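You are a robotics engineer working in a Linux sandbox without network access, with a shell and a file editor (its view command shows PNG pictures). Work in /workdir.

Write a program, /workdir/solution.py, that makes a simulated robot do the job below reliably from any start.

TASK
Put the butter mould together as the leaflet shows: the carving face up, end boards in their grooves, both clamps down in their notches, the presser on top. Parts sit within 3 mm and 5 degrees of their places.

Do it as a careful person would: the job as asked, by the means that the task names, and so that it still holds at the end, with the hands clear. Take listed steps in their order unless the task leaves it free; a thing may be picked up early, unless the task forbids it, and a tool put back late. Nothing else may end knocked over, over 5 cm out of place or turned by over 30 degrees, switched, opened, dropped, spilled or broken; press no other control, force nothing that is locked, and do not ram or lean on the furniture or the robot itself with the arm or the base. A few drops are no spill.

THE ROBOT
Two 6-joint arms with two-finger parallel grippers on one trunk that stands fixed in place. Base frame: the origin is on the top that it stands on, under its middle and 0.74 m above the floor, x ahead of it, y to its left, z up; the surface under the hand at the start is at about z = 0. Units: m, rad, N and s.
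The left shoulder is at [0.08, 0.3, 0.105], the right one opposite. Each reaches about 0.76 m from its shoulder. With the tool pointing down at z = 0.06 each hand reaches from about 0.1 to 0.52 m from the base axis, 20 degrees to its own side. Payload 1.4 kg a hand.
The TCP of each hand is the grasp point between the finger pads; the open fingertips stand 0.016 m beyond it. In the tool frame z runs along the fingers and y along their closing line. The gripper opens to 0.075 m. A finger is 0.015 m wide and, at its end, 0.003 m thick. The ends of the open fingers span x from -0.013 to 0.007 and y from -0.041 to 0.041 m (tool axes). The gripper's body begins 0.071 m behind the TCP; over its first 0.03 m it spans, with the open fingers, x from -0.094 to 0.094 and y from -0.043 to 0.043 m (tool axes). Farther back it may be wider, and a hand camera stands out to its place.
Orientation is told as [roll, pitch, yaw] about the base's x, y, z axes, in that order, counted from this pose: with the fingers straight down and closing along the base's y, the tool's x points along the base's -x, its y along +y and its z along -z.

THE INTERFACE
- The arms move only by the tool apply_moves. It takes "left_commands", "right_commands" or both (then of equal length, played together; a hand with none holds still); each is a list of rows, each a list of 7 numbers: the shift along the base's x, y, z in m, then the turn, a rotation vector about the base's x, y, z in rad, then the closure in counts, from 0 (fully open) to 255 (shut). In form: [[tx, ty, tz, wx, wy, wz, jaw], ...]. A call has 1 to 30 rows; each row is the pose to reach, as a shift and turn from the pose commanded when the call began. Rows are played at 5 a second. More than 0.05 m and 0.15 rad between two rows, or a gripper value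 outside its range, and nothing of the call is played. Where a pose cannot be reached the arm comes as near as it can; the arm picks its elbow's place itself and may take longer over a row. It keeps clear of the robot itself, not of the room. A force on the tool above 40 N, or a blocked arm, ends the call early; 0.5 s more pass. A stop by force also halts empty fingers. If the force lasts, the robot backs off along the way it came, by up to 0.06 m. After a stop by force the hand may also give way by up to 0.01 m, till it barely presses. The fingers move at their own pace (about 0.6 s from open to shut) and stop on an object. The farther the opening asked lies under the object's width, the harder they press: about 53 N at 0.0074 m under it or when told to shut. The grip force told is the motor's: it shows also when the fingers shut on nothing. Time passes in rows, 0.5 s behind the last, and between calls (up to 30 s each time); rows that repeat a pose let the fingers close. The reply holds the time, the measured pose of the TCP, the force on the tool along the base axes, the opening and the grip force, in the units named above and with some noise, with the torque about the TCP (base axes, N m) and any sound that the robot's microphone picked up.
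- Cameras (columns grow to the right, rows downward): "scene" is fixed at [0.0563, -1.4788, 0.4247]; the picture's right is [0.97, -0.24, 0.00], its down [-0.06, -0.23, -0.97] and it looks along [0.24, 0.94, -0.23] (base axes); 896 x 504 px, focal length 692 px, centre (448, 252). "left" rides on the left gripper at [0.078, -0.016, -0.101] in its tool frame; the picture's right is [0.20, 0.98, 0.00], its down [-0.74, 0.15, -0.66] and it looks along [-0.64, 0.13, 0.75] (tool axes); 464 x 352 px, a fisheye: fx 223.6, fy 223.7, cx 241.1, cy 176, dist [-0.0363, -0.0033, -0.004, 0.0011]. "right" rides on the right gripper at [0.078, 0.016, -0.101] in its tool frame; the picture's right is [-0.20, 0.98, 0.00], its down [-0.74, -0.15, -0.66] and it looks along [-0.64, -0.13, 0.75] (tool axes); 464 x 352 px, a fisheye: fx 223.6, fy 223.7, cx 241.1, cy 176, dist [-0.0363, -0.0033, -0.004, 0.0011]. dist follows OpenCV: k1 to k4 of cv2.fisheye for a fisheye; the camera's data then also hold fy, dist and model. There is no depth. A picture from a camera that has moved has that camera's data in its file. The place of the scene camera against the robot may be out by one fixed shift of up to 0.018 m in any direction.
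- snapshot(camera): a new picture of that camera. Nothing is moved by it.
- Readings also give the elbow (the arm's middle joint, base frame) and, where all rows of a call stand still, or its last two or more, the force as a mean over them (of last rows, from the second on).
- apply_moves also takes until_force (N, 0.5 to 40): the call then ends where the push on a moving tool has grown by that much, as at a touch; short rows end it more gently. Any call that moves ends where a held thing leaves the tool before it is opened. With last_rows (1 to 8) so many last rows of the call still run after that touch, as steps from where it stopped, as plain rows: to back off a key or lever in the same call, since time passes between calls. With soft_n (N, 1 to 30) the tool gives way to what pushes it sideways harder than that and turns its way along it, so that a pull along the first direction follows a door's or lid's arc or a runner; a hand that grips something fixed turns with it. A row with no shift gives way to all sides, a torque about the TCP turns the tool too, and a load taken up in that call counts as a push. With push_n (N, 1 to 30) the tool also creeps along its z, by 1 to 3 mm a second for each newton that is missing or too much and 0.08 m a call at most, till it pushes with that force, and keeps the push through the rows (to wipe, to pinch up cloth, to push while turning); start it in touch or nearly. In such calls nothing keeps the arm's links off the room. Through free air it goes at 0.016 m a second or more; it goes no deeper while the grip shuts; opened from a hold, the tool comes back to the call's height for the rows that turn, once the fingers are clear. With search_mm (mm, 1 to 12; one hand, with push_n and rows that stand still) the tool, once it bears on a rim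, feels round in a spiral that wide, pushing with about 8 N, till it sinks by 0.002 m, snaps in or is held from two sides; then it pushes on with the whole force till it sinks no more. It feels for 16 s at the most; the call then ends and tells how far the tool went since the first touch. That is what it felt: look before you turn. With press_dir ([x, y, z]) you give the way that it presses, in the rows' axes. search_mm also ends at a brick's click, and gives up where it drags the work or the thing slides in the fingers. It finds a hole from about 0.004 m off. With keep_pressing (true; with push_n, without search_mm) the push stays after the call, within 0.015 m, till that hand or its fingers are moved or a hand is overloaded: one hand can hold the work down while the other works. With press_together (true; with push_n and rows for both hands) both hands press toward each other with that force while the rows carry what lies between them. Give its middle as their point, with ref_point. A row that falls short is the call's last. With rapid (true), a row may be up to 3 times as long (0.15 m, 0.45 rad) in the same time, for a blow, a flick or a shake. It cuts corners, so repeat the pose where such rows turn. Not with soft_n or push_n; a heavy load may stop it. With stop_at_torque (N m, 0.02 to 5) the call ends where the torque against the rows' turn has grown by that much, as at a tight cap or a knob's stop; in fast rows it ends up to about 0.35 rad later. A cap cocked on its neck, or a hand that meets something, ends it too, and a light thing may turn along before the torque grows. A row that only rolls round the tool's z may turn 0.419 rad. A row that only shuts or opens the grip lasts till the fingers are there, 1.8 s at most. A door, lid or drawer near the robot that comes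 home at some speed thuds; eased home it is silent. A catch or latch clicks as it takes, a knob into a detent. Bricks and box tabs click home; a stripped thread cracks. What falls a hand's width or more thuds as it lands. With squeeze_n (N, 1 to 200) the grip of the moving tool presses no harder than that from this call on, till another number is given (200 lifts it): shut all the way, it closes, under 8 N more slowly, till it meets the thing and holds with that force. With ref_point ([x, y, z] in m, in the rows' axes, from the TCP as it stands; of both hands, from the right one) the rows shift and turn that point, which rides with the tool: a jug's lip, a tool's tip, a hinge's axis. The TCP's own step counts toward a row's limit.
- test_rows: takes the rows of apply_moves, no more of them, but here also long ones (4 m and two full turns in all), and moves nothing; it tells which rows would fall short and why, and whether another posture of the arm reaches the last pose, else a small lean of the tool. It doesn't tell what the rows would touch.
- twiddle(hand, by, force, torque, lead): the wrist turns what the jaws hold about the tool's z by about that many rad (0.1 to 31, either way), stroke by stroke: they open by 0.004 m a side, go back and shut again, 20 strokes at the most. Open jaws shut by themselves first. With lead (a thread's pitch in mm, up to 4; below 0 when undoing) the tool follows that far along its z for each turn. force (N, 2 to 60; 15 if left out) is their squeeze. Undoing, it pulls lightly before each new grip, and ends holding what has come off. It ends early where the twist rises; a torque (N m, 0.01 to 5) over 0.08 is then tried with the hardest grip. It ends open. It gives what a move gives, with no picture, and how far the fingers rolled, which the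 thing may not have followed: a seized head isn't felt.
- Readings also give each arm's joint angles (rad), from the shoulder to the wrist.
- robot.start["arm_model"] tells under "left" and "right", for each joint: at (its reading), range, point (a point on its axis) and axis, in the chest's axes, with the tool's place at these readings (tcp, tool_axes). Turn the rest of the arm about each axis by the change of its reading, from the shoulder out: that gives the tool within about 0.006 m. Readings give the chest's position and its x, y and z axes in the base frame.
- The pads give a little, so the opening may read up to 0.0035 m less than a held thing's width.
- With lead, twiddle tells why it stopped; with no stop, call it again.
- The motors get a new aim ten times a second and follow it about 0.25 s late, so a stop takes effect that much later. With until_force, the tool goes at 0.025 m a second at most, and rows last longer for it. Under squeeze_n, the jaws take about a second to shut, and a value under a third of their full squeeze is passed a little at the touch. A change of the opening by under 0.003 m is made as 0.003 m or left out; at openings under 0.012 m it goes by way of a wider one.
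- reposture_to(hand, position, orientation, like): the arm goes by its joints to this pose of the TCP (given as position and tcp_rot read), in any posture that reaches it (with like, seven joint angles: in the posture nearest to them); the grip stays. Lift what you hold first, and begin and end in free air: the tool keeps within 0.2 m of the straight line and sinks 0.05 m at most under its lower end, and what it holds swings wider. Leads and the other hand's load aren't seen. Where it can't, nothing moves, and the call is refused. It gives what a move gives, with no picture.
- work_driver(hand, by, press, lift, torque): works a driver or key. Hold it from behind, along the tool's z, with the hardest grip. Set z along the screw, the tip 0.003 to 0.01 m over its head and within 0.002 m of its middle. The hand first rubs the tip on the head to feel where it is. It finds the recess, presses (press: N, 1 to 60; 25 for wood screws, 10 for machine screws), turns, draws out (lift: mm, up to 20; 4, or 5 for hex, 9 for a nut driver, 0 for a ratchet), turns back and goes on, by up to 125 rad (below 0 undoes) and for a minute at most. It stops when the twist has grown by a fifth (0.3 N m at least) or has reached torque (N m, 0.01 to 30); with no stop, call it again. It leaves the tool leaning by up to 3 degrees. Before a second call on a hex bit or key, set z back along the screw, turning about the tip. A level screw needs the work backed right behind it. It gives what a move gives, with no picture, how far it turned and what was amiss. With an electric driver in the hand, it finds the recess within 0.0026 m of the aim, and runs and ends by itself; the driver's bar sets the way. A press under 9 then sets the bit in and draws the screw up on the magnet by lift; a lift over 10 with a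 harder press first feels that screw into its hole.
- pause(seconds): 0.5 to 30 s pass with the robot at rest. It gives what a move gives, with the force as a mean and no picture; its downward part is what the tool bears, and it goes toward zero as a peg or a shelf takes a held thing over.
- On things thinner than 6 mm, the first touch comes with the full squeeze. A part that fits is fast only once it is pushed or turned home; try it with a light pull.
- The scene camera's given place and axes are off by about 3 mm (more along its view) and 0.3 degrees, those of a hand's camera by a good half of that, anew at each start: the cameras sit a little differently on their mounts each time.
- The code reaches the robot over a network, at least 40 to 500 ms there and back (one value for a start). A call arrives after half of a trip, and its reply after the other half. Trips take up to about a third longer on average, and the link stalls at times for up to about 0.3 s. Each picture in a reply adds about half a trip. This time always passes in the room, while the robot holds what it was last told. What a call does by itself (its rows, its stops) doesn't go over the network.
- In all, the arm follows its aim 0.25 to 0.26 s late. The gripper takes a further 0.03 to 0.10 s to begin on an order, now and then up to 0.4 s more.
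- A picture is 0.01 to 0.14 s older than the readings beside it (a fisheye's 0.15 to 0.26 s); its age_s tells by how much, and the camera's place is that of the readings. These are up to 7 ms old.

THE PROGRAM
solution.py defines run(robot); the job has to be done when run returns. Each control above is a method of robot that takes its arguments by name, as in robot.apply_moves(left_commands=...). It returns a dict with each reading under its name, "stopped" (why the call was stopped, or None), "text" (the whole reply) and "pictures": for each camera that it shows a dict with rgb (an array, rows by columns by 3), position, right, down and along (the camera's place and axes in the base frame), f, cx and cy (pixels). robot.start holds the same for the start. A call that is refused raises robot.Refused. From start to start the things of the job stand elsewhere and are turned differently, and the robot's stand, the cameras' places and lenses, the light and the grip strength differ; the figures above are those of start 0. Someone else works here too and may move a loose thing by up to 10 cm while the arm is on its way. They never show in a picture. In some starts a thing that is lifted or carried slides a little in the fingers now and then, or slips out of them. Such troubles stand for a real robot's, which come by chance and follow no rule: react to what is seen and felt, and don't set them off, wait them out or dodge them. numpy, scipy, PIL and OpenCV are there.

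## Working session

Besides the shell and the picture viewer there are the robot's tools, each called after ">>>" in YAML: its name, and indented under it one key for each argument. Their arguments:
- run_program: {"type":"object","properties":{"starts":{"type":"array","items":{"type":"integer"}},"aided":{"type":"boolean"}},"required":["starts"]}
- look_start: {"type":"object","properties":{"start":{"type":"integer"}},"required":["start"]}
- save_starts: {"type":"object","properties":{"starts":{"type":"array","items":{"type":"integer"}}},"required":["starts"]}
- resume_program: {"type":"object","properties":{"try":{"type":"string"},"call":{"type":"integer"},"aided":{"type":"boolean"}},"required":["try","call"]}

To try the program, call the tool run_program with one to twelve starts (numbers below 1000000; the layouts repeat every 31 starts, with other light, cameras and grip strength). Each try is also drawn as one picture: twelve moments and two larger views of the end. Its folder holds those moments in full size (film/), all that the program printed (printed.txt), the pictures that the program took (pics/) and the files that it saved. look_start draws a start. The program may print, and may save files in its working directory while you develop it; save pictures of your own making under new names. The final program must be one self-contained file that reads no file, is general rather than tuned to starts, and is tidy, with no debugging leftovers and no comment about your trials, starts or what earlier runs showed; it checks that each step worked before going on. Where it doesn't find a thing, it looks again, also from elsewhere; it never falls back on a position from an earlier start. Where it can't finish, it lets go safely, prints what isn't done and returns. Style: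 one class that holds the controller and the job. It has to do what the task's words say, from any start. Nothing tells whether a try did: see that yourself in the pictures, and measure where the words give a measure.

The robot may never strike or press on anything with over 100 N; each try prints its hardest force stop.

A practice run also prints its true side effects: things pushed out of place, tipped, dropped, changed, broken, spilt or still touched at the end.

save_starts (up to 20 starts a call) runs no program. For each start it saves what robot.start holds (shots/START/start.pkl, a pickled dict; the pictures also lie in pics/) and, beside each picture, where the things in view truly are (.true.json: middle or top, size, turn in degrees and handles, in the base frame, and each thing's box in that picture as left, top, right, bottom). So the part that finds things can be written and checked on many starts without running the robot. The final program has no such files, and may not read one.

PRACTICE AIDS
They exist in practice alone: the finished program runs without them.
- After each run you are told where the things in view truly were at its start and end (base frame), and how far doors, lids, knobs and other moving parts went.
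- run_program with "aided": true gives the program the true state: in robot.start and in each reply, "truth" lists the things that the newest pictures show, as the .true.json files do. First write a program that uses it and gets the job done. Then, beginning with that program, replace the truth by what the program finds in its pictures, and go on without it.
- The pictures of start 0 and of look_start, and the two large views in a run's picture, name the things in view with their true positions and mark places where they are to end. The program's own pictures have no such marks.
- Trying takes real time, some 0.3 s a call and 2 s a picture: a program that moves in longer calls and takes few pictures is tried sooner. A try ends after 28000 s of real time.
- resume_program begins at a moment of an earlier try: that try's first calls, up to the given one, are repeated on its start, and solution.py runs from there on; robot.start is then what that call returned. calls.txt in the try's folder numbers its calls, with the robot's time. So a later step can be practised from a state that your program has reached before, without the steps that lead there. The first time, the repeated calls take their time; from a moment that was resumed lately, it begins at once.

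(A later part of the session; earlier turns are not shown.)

View /workdir/v/a.png

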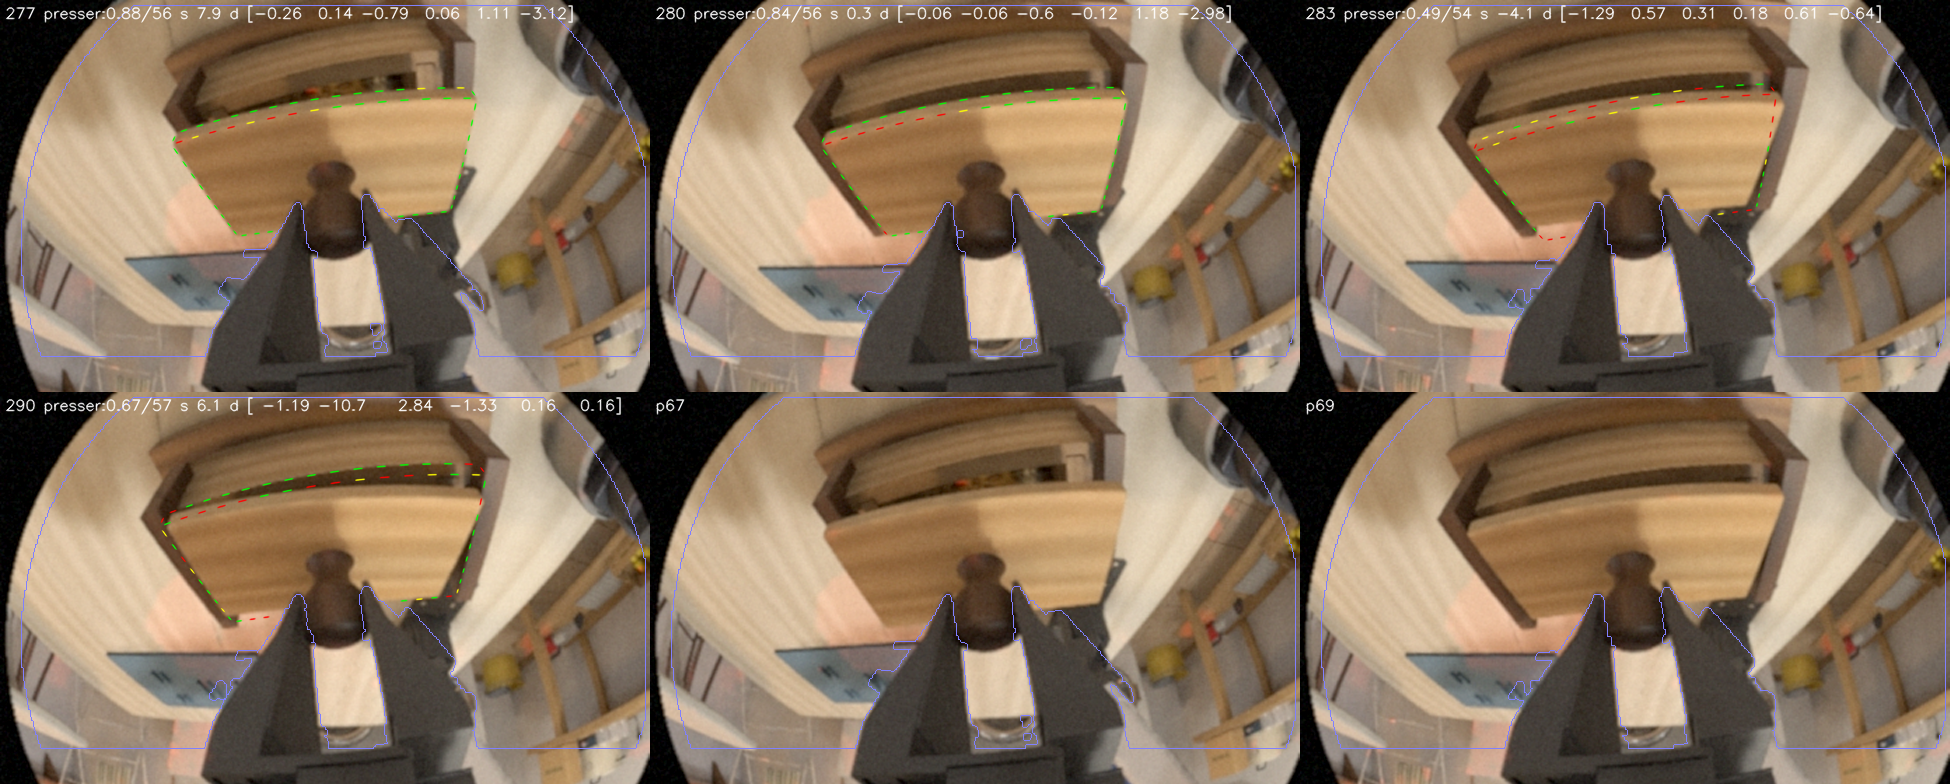

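```bash
cd /workdir && wc -l src/* && cat mk.sh && cat src/kin.py src/model.py
```

```text
   312 src/ctl.py
    60 src/dev.py
    32 src/exp1.py
    16 src/exp2.py
    34 src/exp3.py
    39 src/exp4.py
    44 src/exp5.py
     8 src/exp6.py
    10 src/exp7.py
   346 src/job.py
   145 src/kin.py
     9 src/main.py
   191 src/model.py
   256 src/see.py
    97 src/srch.py
    39 src/tools.py
   200 src/vis.py
  1838 total
#!/bin/bash
cd /workdir; f=""; for n in "$@"; do f="$f src/$n.py"; done; cat $f > solution.py; python3 -c "import ast;ast.parse(open('solution.py').read())"
"""Puts the butter mould together: print plate, sides, end boards, clamps, presser.

The hand cameras find every part by fitting its edges, and the same fits calibrate the soft arms.
Lengths are in metres and angles in radians unless said otherwise; poses are 4 x 4 matrices.
"""
from itertools import product
from types import SimpleNamespace

import cv2
import numpy as np
from scipy.spatial.distance import cdist
from scipy.spatial.transform import Rotation

SIGN = {"left": 1.0, "right": -1.0}
OTHER = {"left": "right", "right": "left"}
JOINT_LOW = np.array([-2.58, -1.535, 0.035, -1.535, 0.035, -2.059])
JOINT_HIGH = np.array([2.58, 2.059, 3.054, 1.535, 3.106, 2.059])
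FRICTION = np.radians([0.2, 0.65, 0.5, 0.38, 0.22, 0.33])
TOOL_DOWN = np.diag([-1.0, 1.0, -1.0, 1.0])
TRAVEL_HEIGHT = 0.11
FULL_OPEN = 0.075
FINGERTIP = 0.016
# Spread of an arm's errors: foot (shift, turn), joint zeros, sag under gravity, camera mount (shift, turn).
ARM_ERRORS = np.r_[[0.012] * 3, [0.02] * 3, [0.045] * 6, [0.008] * 4, [0.0018] * 3, [0.005] * 3]


def pose(shift=(0, 0, 0), turn=(0, 0, 0)):
    """Poses from shifts and rotation vectors."""
    shift, turn = np.broadcast_arrays(np.asarray(shift, float), np.asarray(turn, float))
    T = np.zeros(shift.shape[:-1] + (4, 4))
    T[..., :3, :3] = Rotation.from_rotvec(turn.reshape(-1, 3).copy()).as_matrix().reshape(turn.shape + (3,))
    T[..., :3, 3], T[..., 3, 3] = shift, 1
    return T


def twist(t):
    return pose(t[..., :3], t[..., 3:])


def untwist(T):
    turn = Rotation.from_matrix(T[..., :3, :3].reshape(-1, 3, 3)).as_rotvec().reshape(T.shape[:-2] + (3,))
    return np.concatenate([T[..., :3, 3], turn], -1)


def flat(x, y, z, yaw):
    return pose(np.stack(np.broadcast_arrays(x, y, z), -1), np.multiply.outer(yaw, (0, 0, 1)))


def raised(T, height):
    return pose(np.multiply.outer(height, (0, 0, 1))) @ T


def inv(T):
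    return np.linalg.inv(T)


def apply(T, points):
    return np.asarray(points) @ T[..., :3, :3].swapaxes(-1, -2) + T[..., None, :3, 3]


def yaw_of(T):
    return np.arctan2(T[1, 0], T[0, 0])


def norm(v):
    return np.linalg.norm(v, axis=-1)


def between(A, B, count):
    """Poses on the straight way from A (left out) to B."""
    t = np.arange(1, count + 1)[:, None] / count
    T = pose(turn=t * untwist(B @ inv(A))[3:]) @ A
    T[:, :3, 3] = A[:3, 3] * (1 - t) + B[:3, 3] * t
    return T


def apart(A, B, points):
    """How far the farthest of some points moves from pose A to pose B."""
    return norm(apply(A, points) - apply(B, points)).max(-1)


def forward(hand, q):
    """The frames of the six joints (turn, shoulder, elbow, pitch, swing, roll) and, last, of the tool."""
    links = ((0.06, 0.3 * SIGN[hand], 0.105), (0.02, 0, 0), (0, 0, 0.264), (-0.06, 0, 0.245), (0, 0, 0.074), (0, 0, 0))
    axes = np.array([(0, 0, 1), (0, 1, 0), (0, 1, 0), (0, 1, 0), (-1, 0, 0), (0, 0, 1)])
    steps = pose(links, (q - (0, 0, 0, 0, np.pi / 2, 0))[..., None] * axes)
    frames = [steps[..., 0, :, :]]
    for k in range(1, 6):
        frames.append(frames[-1] @ steps[..., k, :, :])
    return frames + [frames[-1] @ pose((0.044, 0, 0.1663))]


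def joints(hand, T):
    """Joint angles for tool poses; out of reach, the elbow is straight."""
    x, z = T[..., :3, 0], T[..., :3, 2]
    w = T[..., :3, 3] - 0.044 * x - 0.1663 * z - (0.06, 0.3 * SIGN[hand], 0.105)
    turn = np.arctan2(w[..., 1], w[..., 0])
    c, s = np.cos(turn), np.sin(turn)
    swing = np.arcsin(np.clip(z[..., 1] * c - z[..., 0] * s, -1, 1))
    phi = np.arctan2(z[..., 0] * c + z[..., 1] * s, z[..., 2]) % (2 * np.pi)
    r = np.hypot(w[..., 0], w[..., 1]) - 0.02 - 0.074 * np.sin(phi)
    h = w[..., 2] - 0.074 * np.cos(phi)
    upper, fore = 0.264, np.hypot(0.06, 0.245)
    bend = np.arccos(np.clip((r * r + h * h - upper ** 2 - fore ** 2) / (2 * upper * fore), -1, 1))
    shoulder = np.arctan2(r, h) - np.arctan2(fore * np.sin(bend), upper + fore * np.cos(bend))
    elbow = bend + np.arctan2(0.06, 0.245)
    x0 = np.stack([c * np.cos(phi), s * np.cos(phi), -np.sin(phi)], -1)
    roll = np.arctan2((np.cross(x0, x) * z).sum(-1), (x0 * x).sum(-1))
    return np.stack([turn, shoulder, elbow, phi - shoulder - elbow, np.pi / 2 + swing, roll], -1)


def margin(q):
    """How far joint angles stay from their limits and from a stretched arm."""
    return np.minimum(np.minimum(q - JOINT_LOW, JOINT_HIGH - q).min(-1), (q[..., 2] - 0.5) * 0.5)


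def strain(q):
    """The cost of joint angles: it grows near their limits, and steeply beyond them."""
    return np.maximum(0.25 - margin(q), 0) + 10 * np.maximum(0.03 - margin(q), 0)


def skew(q, errors):
    """What the joints of an arm with these errors truly add to their readings q."""
    upper = 0.264 * np.sin(q[..., 1])
    fore = 0.252 * np.sin(q[..., 1] + q[..., 2] - 0.24)
    phi = q[..., 1:4].sum(-1)
    wrist = np.sin(phi) * (0.074 + 0.05 * np.sin(q[..., 4]))
    loads = (27 * upper + 16 * fore + 11 * wrist, 16 * fore + 11 * wrist, 11 * wrist, 0.55 * np.cos(q[..., 4]) * np.cos(phi))
    sag = np.stack(loads, -1) * errors[..., 12:16]
    return errors[..., 6:12] + np.pad(sag, [(0, 0)] * (sag.ndim - 1) + [(1, 1)])


def footing(hand, errors):
    """How an arm with these errors is displaced as a whole."""
    foot = pose((0.06, 0.3 * SIGN[hand], 0))
    return foot @ twist(errors[..., :6]) @ inv(foot)


def read_joints(reply, hand):
    """The joint angles in a reply, averaged with those that its tool pose implies."""
    T = pose(reply[hand + "_position"], Rotation.from_euler("xyz", reply[hand + "_tcp_rot"]).as_rotvec()) @ TOOL_DOWN
    s = SIGN[hand]
    q = np.array(reply[hand + "_joint angles"])[[0, 1, 3, 4, 5, 6]] * (-s, 1, 1, 1, s, -s) + (0, 0, 0, 0, np.pi / 2 * (1 - s), 0)
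    implied = joints(hand, T)
    return (q + implied) / 2 if np.abs(q - implied).max() < 0.01 else q


def box_gaps(points, T, boxes):
    """Distances from points to the nearest of some boxes in the frame T; below zero inside one."""
    out = np.abs(apply(inv(T), points)[..., None, :] - boxes.mean(-1)) - (boxes[..., 1] - boxes[..., 0]) / 2
    return (norm(np.maximum(out, 0)) + np.minimum(out.max(-1), 0)).min(-1)


def first_hit(origins, directions, boxes):
    """How far rays go till they meet one of some boxes."""
    directions = np.where(np.abs(directions) < 1e-9, 1e-9, directions)
    ends = (boxes - origins[..., None, :, None]) / directions[..., None, :, None]
    enter = np.minimum(ends[..., 0], ends[..., 1]).max(-1)
    leave = np.maximum(ends[..., 0], ends[..., 1]).min(-1)
    return np.where((enter < leave) & (enter > 0), enter, np.inf).min(-1)


def cramp(room):
    """The cost of a clearance: it grows below 4 mm, and steeply where things would overlap."""
    return 10 * np.maximum(0.004 - room, 0) + 200 * np.maximum(-0.002 - room, 0)


def hand_balls(hand, width):
    """Centres and radii of balls that cover a gripper, in its tool frame: points on the fingers, then the body."""
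    ribs = (((6, 0, 16), (6, 0, -65)), ((6, 3, 16), (6, 27, -65)), ((-9, 1.5, 16), (-55, 3, -42)), ((-2, 3, 16), (-25, 14, -55)))
    finger = np.concatenate([np.linspace((*a, 0), (*b, 0), 8) for a, b in ribs])
    body = [(x, y, -92, 26) for x in (-68, -20) for y in (-22, 22)]
    body += [(30, 0, -100, 25), (72, -16 * SIGN[hand], -108, 30), (-44, 0, -130, 48), (-44, 0, -180, 48)]
    balls = np.concatenate([finger, finger * (1, -1, 1, 1), body]) / 1000
    opens = np.repeat([(0, 0.5, 0), (0, -0.5, 0), (0, 0, 0)], (len(finger), len(finger), len(body)), 0)
    return balls[:, :3] + np.multiply.outer(width, opens), balls[:, 3]


def pieces(edges, size):
    """The middles and half spans (m) of pieces of about a size into which edges (mm) are cut."""
    mid, half = [], []
    for p, q in edges:
        length = norm(q - p)
        n = max(1, round(length / size))
        for i in range(n):
            mid.append(p + (q - p) * (i + 0.5) / n)
            half.append((q - p) / length * max(length / n / 2 - 1.2, 0.6))
    return np.array(mid) / 1000, np.array(half) / 1000


def solid(blocks, cuts=(), tone=1.0, plain=(), piece=9.0):
    """A shape made of blocks less cuts (x0, x1, y0, y1, z0, z1 in mm): its boxes, its edges and points in and on it.

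    Plain blocks take room but show no edges to fit; the tone is 1 for wood and -1 for the grey boards.
    """
    blocks = np.array(blocks, float).reshape(-1, 3, 2)
    cuts = np.array(cuts, float).reshape(-1, 3, 2)
    grid = [np.unique(np.concatenate([blocks, cuts])[:, a]) for a in range(3)]
    cells = np.stack(np.meshgrid(*[(g[1:] + g[:-1]) / 2 for g in grid], indexing="ij"), -1)

    def inside(bs):
        return ((cells[..., None, :] > bs[:, :, 0]) & (cells[..., None, :] < bs[:, :, 1])).all(-1).any(-1)

    full = inside(blocks) & ~inside(cuts)
    boxes, left = list(np.array(plain, float).reshape(-1, 3, 2)), full.copy()
    while left.any():
        span = [[i, i + 1] for i in np.argwhere(left)[0]]
        for a, (end, step) in product(range(3), ((1, 1), (0, -1))):
            while 0 <= span[a][end] + step <= full.shape[a]:
                span[a][end] += step
                if not full[tuple(slice(*s) for s in span)].all():
                    span[a][end] -= step
                    break
        left[tuple(slice(*s) for s in span)] = False
        boxes.append(np.array([grid[a][span[a]] for a in range(3)]))
    edges = []
    for a in range(3):
        b, c = [k for k in range(3) if k != a]
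        f = np.pad(full, 1).transpose(a, b, c).astype(int)
        sharp = (f[:, 1:, 1:] + f[:, :-1, 1:] + f[:, 1:, :-1] + f[:, :-1, :-1]) % 2
        for j, k in np.argwhere(sharp.any(0)):
            for i0, i1 in np.flatnonzero(np.diff(sharp[:, j, k])).reshape(-1, 2):
                e = np.zeros((2, 3))
                e[:, a], e[:, b], e[:, c] = grid[a][[i0, i1]], grid[b][j], grid[c][k]
                edges.append(e)
    boxes, low, high = np.array(boxes) / 1000, blocks[..., 0].min(0) / 1000, blocks[..., 1].max(0) / 1000
    mid, half = pieces(edges, piece)
    core = np.random.default_rng(0).uniform(low + 0.002, high - 0.002, (200, 3))
    skin = np.concatenate([np.array(edges).reshape(-1, 3) / 1000, mid])
    skin = skin[np.unique(np.round(skin / 0.012 + 0.01), axis=0, return_index=True)[1]]
    long_mid, long_half = pieces([e for e in edges if norm(e[1] - e[0]) > 25], 160 * (high - low).max())
    eyes = (low + high) / 2 + 0.3 * SPHERE[:, None]
    return SimpleNamespace(
        boxes=boxes, tone=tone, middle=(low + high) / 2, size=high - low, corners=np.array(list(product(*zip(low, high)))),
        skin=skin, core=core[box_gaps(core, np.eye(4), boxes) < 0][:24], mid=mid, half=half,
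        long_mid=long_mid, long_half=long_half, shown=first_hit(eyes, long_mid - eyes, boxes) > 0.998)


def centred(lx, ly, z0, z1, x=0.0, y=0.0):
    return (x - lx / 2, x + lx / 2, y - ly / 2, y + ly / 2, z0, z1)


HALF_TURN = flat(0, 0, 0, np.pi)
CUBE = pose(turn=Rotation.create_group("O").as_rotvec())
SPHERE = Rotation.create_group("I").apply((0.28, 0.16, 0.947))
SHAPES = dict(
    base=solid([centred(220, 124, 1, 22)], [centred(181.2, 14, 12, 22, y=y) for y in (34.6, -34.6)], plain=[centred(60, 20, 22, 28)]),
    plate=solid([centred(109, 55, 0, 16)]),
    side=solid([centred(180, 13, 0, 68)],
               [centred(11, 10, 0, 68, x, 6.5) for x in (60.1, -60.1)] + [centred(13, 13, 60, 68, x) for x in (78.2, -78.2)]),
    end=solid([centred(65, 10, 0, 58)]),
    clamp=solid([centred(105, 12, 0, 52)], [centred(83.4, 12, 0, 31.5)]),
    presser=solid([centred(108, 53, 0, 20), centred(132, 82, 12, 20)], plain=[centred(24, 24, 20, 60)]),
    rack=solid([centred(270, 280, 0, 8)], tone=-1.0, piece=20.0,
               plain=[centred(104, 24, 8, 17, y=y) for y in (-95, -25)] + [centred(44, 21, 8, 17, x, 55) for x in (-58, 58)]),
    tray=solid([centred(270, 280, 0, 8)], tone=-1.0, piece=20.0, plain=[centred(14, 23, 8, 15, x, -100) for x in (-113, -19, 19, 113)]))

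# The things that lie flat on the table and serve to calibrate the arms, each with the parts that stand in its holders.
LANDMARKS = dict(
    rack=[("side", flat(0, y, 0.008, np.pi)) for y in (-0.095, -0.025)] + [("end", flat(x, 0.055, 0.008, 0)) for x in (0.058, -0.058)],
    tray=[("clamp", flat(x, -0.1, 0.008, 0)) for x in (0.066, -0.066)],
    base=[])
# The leaflet's steps: each part and its seats in the base's frame, each seat with the ways round that the part may sit.
STEPS = dict(
    plate=[flat(0, 0, 0.022, np.radians([0, 180]))],
    side=[flat(0, -0.0346, 0.012, np.radians([0])), flat(0, 0.0346, 0.012, np.radians([180]))],
    end=[flat(x, 0, 0.022, np.radians([90, -90])) for x in (0.0601, -0.0601)],
    clamp=[flat(x, 0, 0.042, np.radians([90, -90])) for x in (0.0782, -0.0782)],
    presser=[flat(0, 0, 0.068, np.radians([0, 180]))])
# Per part: the block that is pinched (mm) and how deep the fingertips go on it, how much wider than it the fingers come
# and leave, and the heights over its seat at which it has to find an opening.
PARTS = dict(
    base=SimpleNamespace(pinch=centred(60, 55.2, 12, 22), depth=0.008, come=0.011, leave=0.010, entries=()),
    plate=SimpleNamespace(pinch=centred(109, 55, 0, 16), depth=0.030, come=0.014, leave=0.014, entries=(0.007,)),
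    side=SimpleNamespace(pinch=centred(180, 13, 0, 68), depth=0.036, come=0.023, leave=0.017, entries=(0.010,)),
    end=SimpleNamespace(pinch=centred(65, 10, 0, 58), depth=0.034, come=0.024, leave=0.018, entries=(0.058,)),
    clamp=SimpleNamespace(pinch=centred(105, 12, 30.5, 52), depth=0.020, come=0.022, leave=0.007, entries=(0.038, 0.008)),
    presser=SimpleNamespace(pinch=centred(0, 27, 20, 60), depth=0.026, come=0.028, leave=0.028, entries=(0.012,)))
# Where a part is offered to an opening, try after try: shifts along and across it.
OFFERS = ((0, 0), (0, 0), (0.002, 0), (-0.002, 0), (0, 0.0015), (0, -0.0015), (0.004, 0), (-0.004, 0))

# Boxes to keep clear of: the robot's trunk and its arms' feet; in the tray's frame, the leaflet behind it and
# the cloth at its side; and, as long as the tray is not found, the far half of the table.
FIXTURES = np.array([(-100, 55, -60, 60, 0, 600), (10, 110, 250, 350, 0, 150), (10, 110, -350, -250, 0, 150)]).reshape(-1, 3, 2) / 1000
BESIDE_TRAY = np.array([(-150, 300, 148 + 25 * k, 400, 0, 45 * (k + 1)) for k in range(6)]
                       + [(165 + 25 * k, 400, -190, 80, 0, 42 * (k + 1)) for k in range(3)]).reshape(-1, 3, 2) / 1000
FAR_HALF = np.array([(430 + 25 * k, 1000, -1000, 1000, 0, 45 * (k + 1)) for k in range(6)]).reshape(-1, 3, 2) / 1000
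# The places that the cameras look at, one after the other, to cover the table within reach.
OUTLOOKS = ((0.33, 0.22), (0.33, -0.44), (0.28, -0.13), (0.35, 0.55))

# How far a thing may be from where it is believed to be: one-sigma shifts, and turns in degrees, in its own frame
# or, if it is held, in the tool's.
LOOSE = ((0.005, 0.005, 0.004), (3, 3, 3))
FLAT = ((0.004, 0.004, 0), (0, 0, 2))
IN_HOLDER = ((0.0015, 0.0005, 0.0002), (1, 0.2, 0.5))
IN_SEAT = ((0.0005, 0.0005, 0.0003), (0.8, 0.2, 0.3))
AT_REST = ((0.001, 0.001, 0.001), (1, 1, 0.5))
IN_HAND = ((0.0007, 0.0012, 0.0007), (0.5, 0.5, 0.5))
SLID = ((0.004, 0.001, 0.007), (0.5, 4, 0.5))


def grips_on(kind):
    """All ways to pinch a part, in its own frame.

    Each has the tool's pose, the way along which the hand comes, its depth, width and opening, a cost, and whether it
    holds the part from the top, as the seat needs it.
    """
    part, shape = PARTS[kind], SHAPES[kind]
    box = np.reshape(part.pinch, (3, 2)) / 1000
    yaws = dict(base=(0, 180), presser=range(0, 360, 30)).get(kind)
    found = []
    for turn in CUBE if yaws is None else flat(0, 0, 0, np.radians(yaws)):
        length, width, height = np.diff(box)[:, 0] @ np.abs((turn if yaws is None else np.eye(4))[:3, :3])
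        if width > FULL_OPEN - 0.005:
            continue
        top = yaws is not None or (turn[2, 2] > 0.9 and abs(turn[1, 1]) > 0.9)
        openings = np.unique(np.minimum(width + np.array([part.come, 0.008]), FULL_OPEN))
        for shift, tilt, opening in product(np.unique(np.arange(-2, 3) * 0.14 * length), np.radians(np.arange(-30, 41, 5)), openings):
            depth = min(part.depth, height - 0.0015 - 0.008 * abs(tilt))
            tool = pose(box.mean(1)) @ turn @ pose((shift, 0, height / 2 - depth), (0, -tilt, 0)) @ TOOL_DOWN @ pose((0, 0, -FINGERTIP))
            cost = 0.15 * abs(tilt) + 2.5 * abs(shift) + 20 * max(0.011 - opening + width, 0)
            found.append((tool, turn[:3, 2], depth, width, opening, cost, top))
    fields = [("tool", float, (4, 4)), ("way", float, 3)] + [(name, float) for name in ("depth", "width", "opening", "cost")] + [("top", bool)]
    grips = np.rec.array(found, dtype=fields)
    pads = apply(grips.tool, np.multiply.outer(grips.width / 2 - 0.002, [(0, 1, 0), (0, -1, 0)]) + (0, 0, FINGERTIP - 0.004))
    centres, radii = hand_balls("left", 0)
    free = (box_gaps(apply(grips.tool, centres[radii > 0]), np.eye(4), shape.boxes) - radii[radii > 0]).min(1) > 0.005
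    return grips[free & (box_gaps(pads, np.eye(4), shape.boxes).max(1) < 0.002)]


def way_in(grips):
    """Tool poses in a part's frame at some grips, halfway to them and well before them."""
    return pose(np.multiply.outer((0, 0.5, 1), grips.way * (grips.depth + 0.015)[..., None])) @ grips.tool


GRIPS = {kind: grips_on(kind) for kind in PARTS}
```

```bash
cd /workdir && cat src/job.py
```

```text
    # ---- choosing grips

    def taking(self, hand, thing):
        """The cost of each grip on a thing, as it lies, for one hand."""
        grips = GRIPS[thing.kind]
        T = thing.T @ way_in(grips)
        cost = grips.cost + strain(self.solve(hand, T)).max(0)
        fair = cost < 1.5
        centres, radii = hand_balls(hand, grips.opening[fair])
        cost[fair] += cramp(self.room(apply(T[:, fair], centres), radii, thing).min(0))
        return np.where(fair, cost, np.inf)

    def placing(self, hand, kind, seats, tools):
        """The cost for one hand of lowering a part to poses in the room, with the tool at poses in the part's frame."""
        T = seats[..., None, :, :] @ tools
        return np.maximum(strain(self.solve(hand, T)), strain(self.solve(hand, raised(T, PARTS[kind].entries[0] + 0.015))))

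    def seating(self, hand, kind, seats):
        """The cost of each grip for bringing a part to the best of some seats."""
        grips = GRIPS[kind]
        cost = np.full(len(grips), np.inf)
        cost[grips.top] = self.placing(hand, kind, self.base.T @ seats, grips.tool[grips.top]).min(0)
        return cost

    def receiving(self, giver, kind, tool, width, seats):
        """The cost of each grip by which the other hand may take a part from a hand that holds it with its tool at a pose."""
        grips = GRIPS[kind]
        centres, radii = hand_balls(giver, width + np.array([0, PARTS[kind].leave]))
        own, sizes = hand_balls(OTHER[giver], grips.opening[grips.top])
        own = apply(way_in(grips[grips.top]), own)
        gap = (cdist(own.reshape(-1, 3), apply(tool, centres).reshape(-1, 3)) - np.tile(radii, 2)).min(1).reshape(own.shape[:-1]) - sizes
        cost = grips.cost + np.minimum(self.seating(OTHER[giver], kind, seats), np.where(grips.top, 0.6, np.inf))
        cost[grips.top] += cramp(gap.min((0, 2)) - 0.014)
        return np.where(grips.top, cost, np.inf)

    def choose(self, thing, seats):
        """The cheapest way to bring a part to one of some seats, at once or by way of the other hand: cost, hand and grip."""
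        grips, ways = GRIPS[thing.kind], []
        take = {hand: self.taking(hand, thing) + min(0.04 * thing.failures, 0.2) * self.rng.random(len(grips)) for hand in SIGN}
        for hand in SIGN:
            cost = take[hand] + self.seating(hand, thing.kind, seats)
            ways.append((cost.min(), hand, grips[cost.argmin()]))
        if min(way[0] for way in ways) > 0.9:
            for hand in SIGN:
                for i in np.argsort(take[hand])[:30:2]:
                    onward = self.receiving(hand, thing.kind, grips.tool[i], grips.width[i], seats).min()
                    ways.append((take[hand][i] + 0.9 + min(onward, 1 + 0.5 * (not grips.top[i])), hand, grips[i]))
        return min(ways, key=lambda way: way[0])

    def open_seats(self, kind):
        """The seats of a kind of part that are still empty."""
        places = [t.place[:3, 3] for t in self.firm_on(self.base) if t.kind == kind]
        return [seat for seat in STEPS[kind] if all(norm(seat[0, :3, 3] - place) > 0.01 for place in places)]

    def unseated(self, kind):
        return [t for t in self.all(kind) if t not in self.firm_on(self.base)]

    # ---- taking hold and letting go

    def take(self, hand, thing, grip):
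        """Grips a thing where it is seen just before."""
        arm, planned = self.arms[hand], thing.T

        def before(distance):
            return thing.T @ pose(grip.way * distance) @ grip.tool

        def target():
            if apart(planned, thing.T, SHAPES[thing.kind].corners) > 0.025:
                raise RuntimeError(f"the {thing.kind} lies otherwise than was thought")
            return before(grip.depth + 0.015)

        arm.jaw = 255 * (1 - grip.opening / FULL_OPEN)
        self.approach(hand, thing, target)
        back = target()
        self.settle(hand, before(grip.depth + 0.004), 0.002, 2)
        way = self.solve(hand, between(before(grip.depth + 0.004), before(0), 6))
        self.play(hand, self.shake(way, 6, 1.2, 1.2) + self.shake(way[-1], 6, 1.6) + [way[-1]])
        self.trace("at grip", hand, before(0))
        if self.off(hand, before(0)) > 0.005:
            self.play(hand, self.line(hand, back))
            raise RuntimeError(f"the fingers met something on their way to the {thing.kind}")
        self.play(hand, [way[-1]] * 4, 0)
        self.trace("gripped", hand, before(0))
        if abs(arm.width - grip.width + 0.001) > 0.004:
            self.play(hand, [way[-1]] * 3, grip.opening)
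            self.play(hand, self.line(hand, back))
            raise RuntimeError(f"the fingers did not close on the {thing.kind}")
        # The pads square the part up and centre it; along them it stays where it was.
        slip = untwist(inv(before(0)) @ self.tool(hand)) * (1, 0, 1, 0, 1, 0)
        if self.holder(thing):
            self.let_go(OTHER[hand])
        if thing.home is not None:
            thing.home.touched = True
        thing.home, thing.place, arm.held, arm.grip = None, None, thing, grip
        arm.grasp = arm.anchor = inv(grip.tool @ twist(slip) @ self.mount(hand))

    def let_go(self, hand):
        """Opens a hand and draws it away from its part."""
        arm = self.arms[hand]
        thing, grip = arm.held, arm.grip
        away = pose(thing.T[:3, :3] @ grip.way * (grip.depth + 0.018)) @ self.tool(hand)
        arm.held, arm.bias, thing.touched = None, np.zeros(6), True
        self.play(hand, [arm.q] * 3, grip.width + PARTS[thing.kind].leave)
        self.play(hand, self.line(hand, away) + [self.solve(hand, away)])

    def lift(self, hand):
        """Draws a part that was just gripped straight up, slowly, out of whatever holds it."""
        up = raised(self.tool(hand, self.arms[hand].goal), self.arms[hand].grip.depth * 0.4 + 0.015)
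        self.play(hand, self.line(hand, up, 0.007))

    def hand_over(self, giver, grip):
        """Has the other hand take the held part by a grip, in the air between the arms."""
        taker, thing, count = OTHER[giver], self.arms[giver].held, 30000
        T = pose(self.rng.uniform((0.22, -0.1, 0.2), (0.38, 0.1, 0.33), (count, 3)), Rotation.random(count, self.rng).as_rotvec())
        given, taken = self.solve(giver, T @ inv(self.in_hand(giver))), self.solve(taker, T[:, None] @ way_in(grip))
        cost = strain(given) + strain(taken).max(1) + 0.03 * (norm(given - self.arms[giver].q) + norm(taken[:, 0] - self.arms[taker].q))
        best = np.argsort(cost)[:100]
        (own, radii), (others, sizes) = self.balls(giver, given[best]), self.balls(taker, taken[best, 0])
        arms_apart = np.minimum((norm(own[:, -10:, None] - others[:, None]) - sizes).min((1, 2)) - radii[-1],
                                (norm(others[:, -10:, None] - own[:, None]) - radii).min((1, 2)) - sizes[-1])
        clear = np.min([arms_apart, self.gaps(giver, given[best]), self.room(others[:, :-10], sizes[:-10], floor=TRAVEL_HEIGHT - 0.04)], 0)
        cost = cost[best] + cramp(clear - 0.04)
        self.trace(f"== hand over {cost.min():.2f} {untwist(T[best[cost.argmin()]])} grip {untwist(grip.tool @ TOOL_DOWN)}")
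        if cost.min() > 1.5:
            raise RuntimeError(f"the hands cannot meet at the {thing.kind}")
        self.travel(giver, given[best[cost.argmin()]])
        self.look(giver, thing)
        self.take(taker, thing, grip)

    def lay_down(self, hand, seats):
        """Sets the held part on a free bit of table, if it can be upright and where a hand can bring it to a seat."""
        thing, count = self.arms[hand].held, 3000
        shape, grips = SHAPES[thing.kind], GRIPS[thing.kind]
        x, y, yaw = self.rng.uniform((0.15, -0.5, -np.pi), (0.45, 0.5, np.pi), (count, 3)).T
        T = flat(x, y, 0, yaw) @ np.where(np.arange(count)[:, None, None] % 2, np.eye(4), CUBE[self.rng.integers(len(CUBE), size=count)])
        T = raised(T, -apply(T, shape.corners)[..., 2].min(1))
        q = self.solve(hand, raised(T, np.array([[0.0], [0.03]])) @ inv(self.in_hand(hand)))
        cost = strain(q).max(0) + 1.5 * (T[:, 2, 2] < 0.9)
        best = np.argsort(cost)[:300]
        centres, radii = self.balls(hand, q[0, best])
        cost = cost[best] + cramp(self.room(centres[:, :-10] + (0, 0, 0.02), radii[:-10], floor=-0.05) - 0.02)
        cost += cramp(self.room(centres[:, :-10] + (0, 0, 0.004), radii[:-10]))
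        top = grips.top & (grips.cost < 0.1)
        cost += np.min([(strain(self.solve(h, T[best, None] @ grips.tool[top])) + self.seating(h, thing.kind, seats)[top]).min(1) for h in SIGN], 0).clip(0, 1)
        T = T[best[cost.argmin()]]
        way = self.ascent(hand, self.solve(hand, raised(T, 0.015) @ inv(self.in_hand(hand))))[::-1]
        self.travel(hand, way[0])
        self.play(hand, way + way[-1:])
        self.look(hand, thing)
        down = self.line(hand, raised(T, -0.004) @ inv(self.in_hand(hand)), 0.002)
        self.play(hand, self.shake(np.array(down), len(down), 1.4, 1.4) + down[-1:])
        self.let_go(hand)

    # ---- the steps

    def base_room(self, T):
        """The clearance of the base's rim if it lay at these poses."""
        rim = SHAPES["base"].skin
        return self.room(apply(T, rim[rim[:, 2] < 0.003] + (0, 0, 0.003)), 0.0, self.base, floor=-1.0)

    def base_spots(self):
        """Poses for the base, clear of other things, with the cost of bringing all parts there; the cheapest first."""
        x, y, yaw = np.array(list(product(np.arange(0.19, 0.32, 0.02), np.arange(-0.12, 0.2, 0.02), np.radians(np.arange(-90, 90, 15))))).T
        spots = flat(x, y, 0, yaw)
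        spots = np.r_[self.base.T[None], spots[self.base_room(spots) > 0.02]]
        total = np.where(np.arange(len(spots)), 0.1, 0.0)
        for kind, seats in STEPS.items():
            grips, things = GRIPS[kind], self.all(kind)
            table = np.full((len(things), len(seats), len(spots)), 1.5)
            for hand in SIGN:
                take = np.array([np.where(grips.top, self.taking(hand, t), np.inf) for t in things])
                some = np.argsort(take.min(0))[:60:2]
                some = some[take.min(0)[some] < 1]
                for j, seat in enumerate(seats * (len(some) > 0)):
                    put = self.placing(hand, kind, spots[:, None] @ seat, grips.tool[some]).min(1)
                    table[:, j] = np.minimum(table[:, j], (take[:, None, some] + put).min(-1))
            total += np.minimum(np.trace(table), np.trace(table[::-1]))
        order = np.argsort(total)
        return spots[order], total[order]

    def bring_base(self):
        """Slides the base, with the fingertips in its slots, to where both hands can work on it."""
        base, grips, ways = self.base, GRIPS["base"], []
        take, least = {hand: self.taking(hand, base) for hand in SIGN}, min(0.01, self.base_room(base.T) - 0.001)
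        for spot, cost in zip(*self.base_spots()):
            if ways and cost > min(way[0] for way in ways):
                break
            if np.allclose(spot, base.T):
                ways.append((cost, None, None, None))
                break
            for goal, detour in product((spot, spot @ HALF_TURN), range(8)):
                middle = pose(self.rng.normal(size=3) * (0.03, 0.04, 0) * (detour > 0)) @ between(base.T, goal, 2)[0]
                middle = middle @ flat(0, 0, 0, self.rng.normal() * 0.4 * (detour > 0))
                path = np.r_[between(base.T, middle, 8), between(middle, goal, 8)]
                if abs(untwist(inv(base.T) @ goal)[5]) < 2.2 and self.base_room(path).min() > least:
                    for hand in SIGN:
                        grip_cost = take[hand] + strain(self.solve(hand, path[:, None] @ grips.tool)).max(0)
                        ways.append((cost + max(grip_cost.min() - 0.15, 0), hand, grips[grip_cost.argmin()], path))
                    break
        cost, hand, grip, path = min(ways, key=lambda way: way[0])
        self.trace(f"== base {hand} cost {cost:.2f} to {None if hand is None else untwist(path[-1])}")
        if hand is not None:
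            self.park(OTHER[hand])
            self.take(hand, base, grip)
            way = list(self.solve(hand, path @ grip.tool))
            try:
                self.play(hand, way + self.shake(way[-1], 6) + way[-1:])
            finally:
                if self.holder(base):
                    self.let_go(hand)
                base.T = flat(*base.T[:2, 3], 0, yaw_of(base.T))
            self.look(hand, base)
        self.base_spot = base.T

    def seat_pose(self, kind, seat):
        """Where a part is to go in the room; end boards and clamps go by where the sides truly stand."""
        sides = [inv(self.base.T) @ t.T for t in self.firm_on(self.base) if t.kind == "side"]
        if kind in ("end", "clamp") and len(sides) == 2:
            tops = [apply(S, [(seat[0, 3] * np.sign(S[0, 0]), 0, 0.068)])[0] for S in sides]
            across = (tops[0] - tops[1]) * np.sign((tops[0] - tops[1]) @ seat[:3, 0])
            seat = flat(*np.mean(tops, 0)[:2], seat[2, 3], np.arctan2(across[1], across[0]))
        return self.base.T @ seat

    def put(self, hand, seat):
        """Lowers the held part into a seat, lets go, and sees whether it sits there."""
        arm = self.arms[hand]
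        thing, entries = arm.held, PARTS[arm.held.kind].entries

        def at(height, offer=(0, 0)):
            return raised(self.seat_pose(thing.kind, seat) @ pose((*offer, 0)), height) @ inv(self.in_hand(hand))

        def height():
            return (thing.T - self.seat_pose(thing.kind, seat))[2, 3]

        def sink(start, end, rows, offer=(0, 0)):
            way = self.solve(hand, between(at(start, offer), at(end, offer), rows))
            self.base.touched = True
            self.play(hand, self.shake(way, rows, 1.4, 1.4) + self.shake(way[-1], 4, 1.4) + [way[-1]])
            self.trace(f"sunk to {end:.3f}", hand, at(0))

        # A side comes down a little outside its slot, to pass the plate.
        aside = 0.005 * (thing.kind == "side")
        self.approach(hand, self.base, lambda: at(entries[0] + 0.015 + 3 * aside, (0, -aside)))
        self.play(hand, self.line(hand, at(entries[0] + 0.008, (0, -aside)), 0.005))
        for entry in entries:
            for offer in OFFERS:
                self.settle(hand, at(entry + 0.004, offer), 0.0008, 3)
                self.look(hand, self.base)
                self.trace("hover", hand, at(0))
                sink(entry + 0.004, max(entry - 0.008, -0.003), 14, offer)
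                if height() < entry - 0.003:
                    break
                arm.bias *= 0.5
            else:
                raise RuntimeError(f"the {thing.kind} does not enter its seat")
        for press in (0.004, 0.004, 0.006, 0.008):
            sink(height(), -press, int(max(height(), 0) / 0.003) + 5)
            self.look(hand, self.base)
            self.trace("pressed", hand, at(0))
            if height() < 0.002 and self.off(hand, at(0)) < 0.004:
                break
        else:
            if not thing.failures:
                raise RuntimeError(f"the {thing.kind} does not go home")
        self.let_go(hand)
        thing.T, thing.home, self.base.touched = self.seat_pose(thing.kind, seat), self.base, True
        self.look(hand, thing)
        self.trace(f"seated {thing.kind} {thing.place is not None} {untwist(inv(self.base.T @ seat) @ thing.T) * np.r_[[1000] * 3, [57.3] * 3]}")
        if thing.place is None:
            raise RuntimeError(f"the {thing.kind} does not sit in its seat")

    def fetch(self, kind):
        """Picks up the next part of a kind: one that lies on the base, else the one that is nearest to its hand."""
        things, seats = self.unseated(kind), self.open_seats(kind)
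        table = [[(*self.choose(thing, seat), thing, seat) for seat in seats] for thing in things]
        pairings = ([table[i][(i + k) % len(seats)] for i in range(len(seats))] for k in range(len(seats)))
        ways = min(pairings, key=lambda ways: sum(min(way[0], 5) for way in ways))
        cost, hand, grip, thing, seat = min(ways, key=lambda way: (
            way[0] > 4, way[3].home is not self.base, way[3].place is not None, norm(way[3].T[:2, 3] - (0.06, 0.3 * SIGN[way[1]]))))
        self.trace(f"== {kind} {hand} cost {cost:.2f} grip {untwist(grip.tool @ TOOL_DOWN)} {grip.opening:.3f}")
        self.task = (thing, seat)
        if cost > 4:
            self.lose(thing)
            raise RuntimeError(f"no hand can get at the {kind}")
        self.park(OTHER[hand])
        self.take(hand, thing, grip)
        self.lift(hand)

    def deliver(self, hand):
        """Brings the held part to its seat, or on to the other hand, or to where that one can fetch it."""
        arm, (thing, seat) = self.arms[hand], self.task
        self.park(OTHER[hand])
        cost = self.placing(hand, thing.kind, self.base.T @ seat, inv(self.in_hand(hand))[None])[:, 0]
        if arm.grip.top and cost.min() < 0.8:
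            return self.put(hand, seat[cost.argmin()])
        cost = self.receiving(hand, thing.kind, inv(self.in_hand(hand)), arm.width, seat)
        cost += min(0.04 * thing.failures, 0.2) * self.rng.random(len(cost))
        if cost.min() < 1.2:
            return self.hand_over(hand, GRIPS[thing.kind][cost.argmin()])
        self.lay_down(hand, seat)
        thing.failures += 1

    def undone(self):
        """The kinds of part that are not all seated, in the leaflet's order."""
        return [kind for kind in STEPS if self.open_seats(kind)]

    def step(self):
        """Does the next thing that the state of the work asks for."""
        loaded = [hand for hand, arm in self.arms.items() if arm.held is not None]
        if self.missing():
            self.find()
        elif loaded:
            self.deliver(loaded[0])
        elif not self.firm_on(self.base) and (self.base_spot is None or apart(self.base_spot, self.base.T, SHAPES["base"].corners) > 0.03):
            self.task = (self.base, None)
            self.bring_base()
        else:
            self.fetch(self.undone()[0])

    def work(self):
        """Works till the mould is together and is seen to be so, or till a part has failed too often."""
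        while max(t.failures for t in self.things) < 10:
            try:
                if self.undone() or self.missing():
                    self.step()
                else:
                    self.survey(self.base.T[:2, 3])
                    if not self.undone() and not self.missing():
                        return
            except (RuntimeError, self.robot.Refused) as trouble:
                print("Trying again, as", trouble)
                self.trace(f"TROUBLE {trouble}")
                self.task[0].failures += 1

    def finish(self):
        """Sets down what is still held, draws both hands clear and tells how the job stands."""
        for hand, arm in self.arms.items():
            for _ in range(3):
                try:
                    if arm.held is not None:
                        self.lay_down(hand, STEPS[arm.held.kind][0])
                    self.park(hand)
                except (RuntimeError, self.robot.Refused) as trouble:
                    print("Trouble in clearing away:", trouble)
        print("Not done, not in place: " + ", ".join(self.undone()) if self.undone() else "The butter mould is together.")
```

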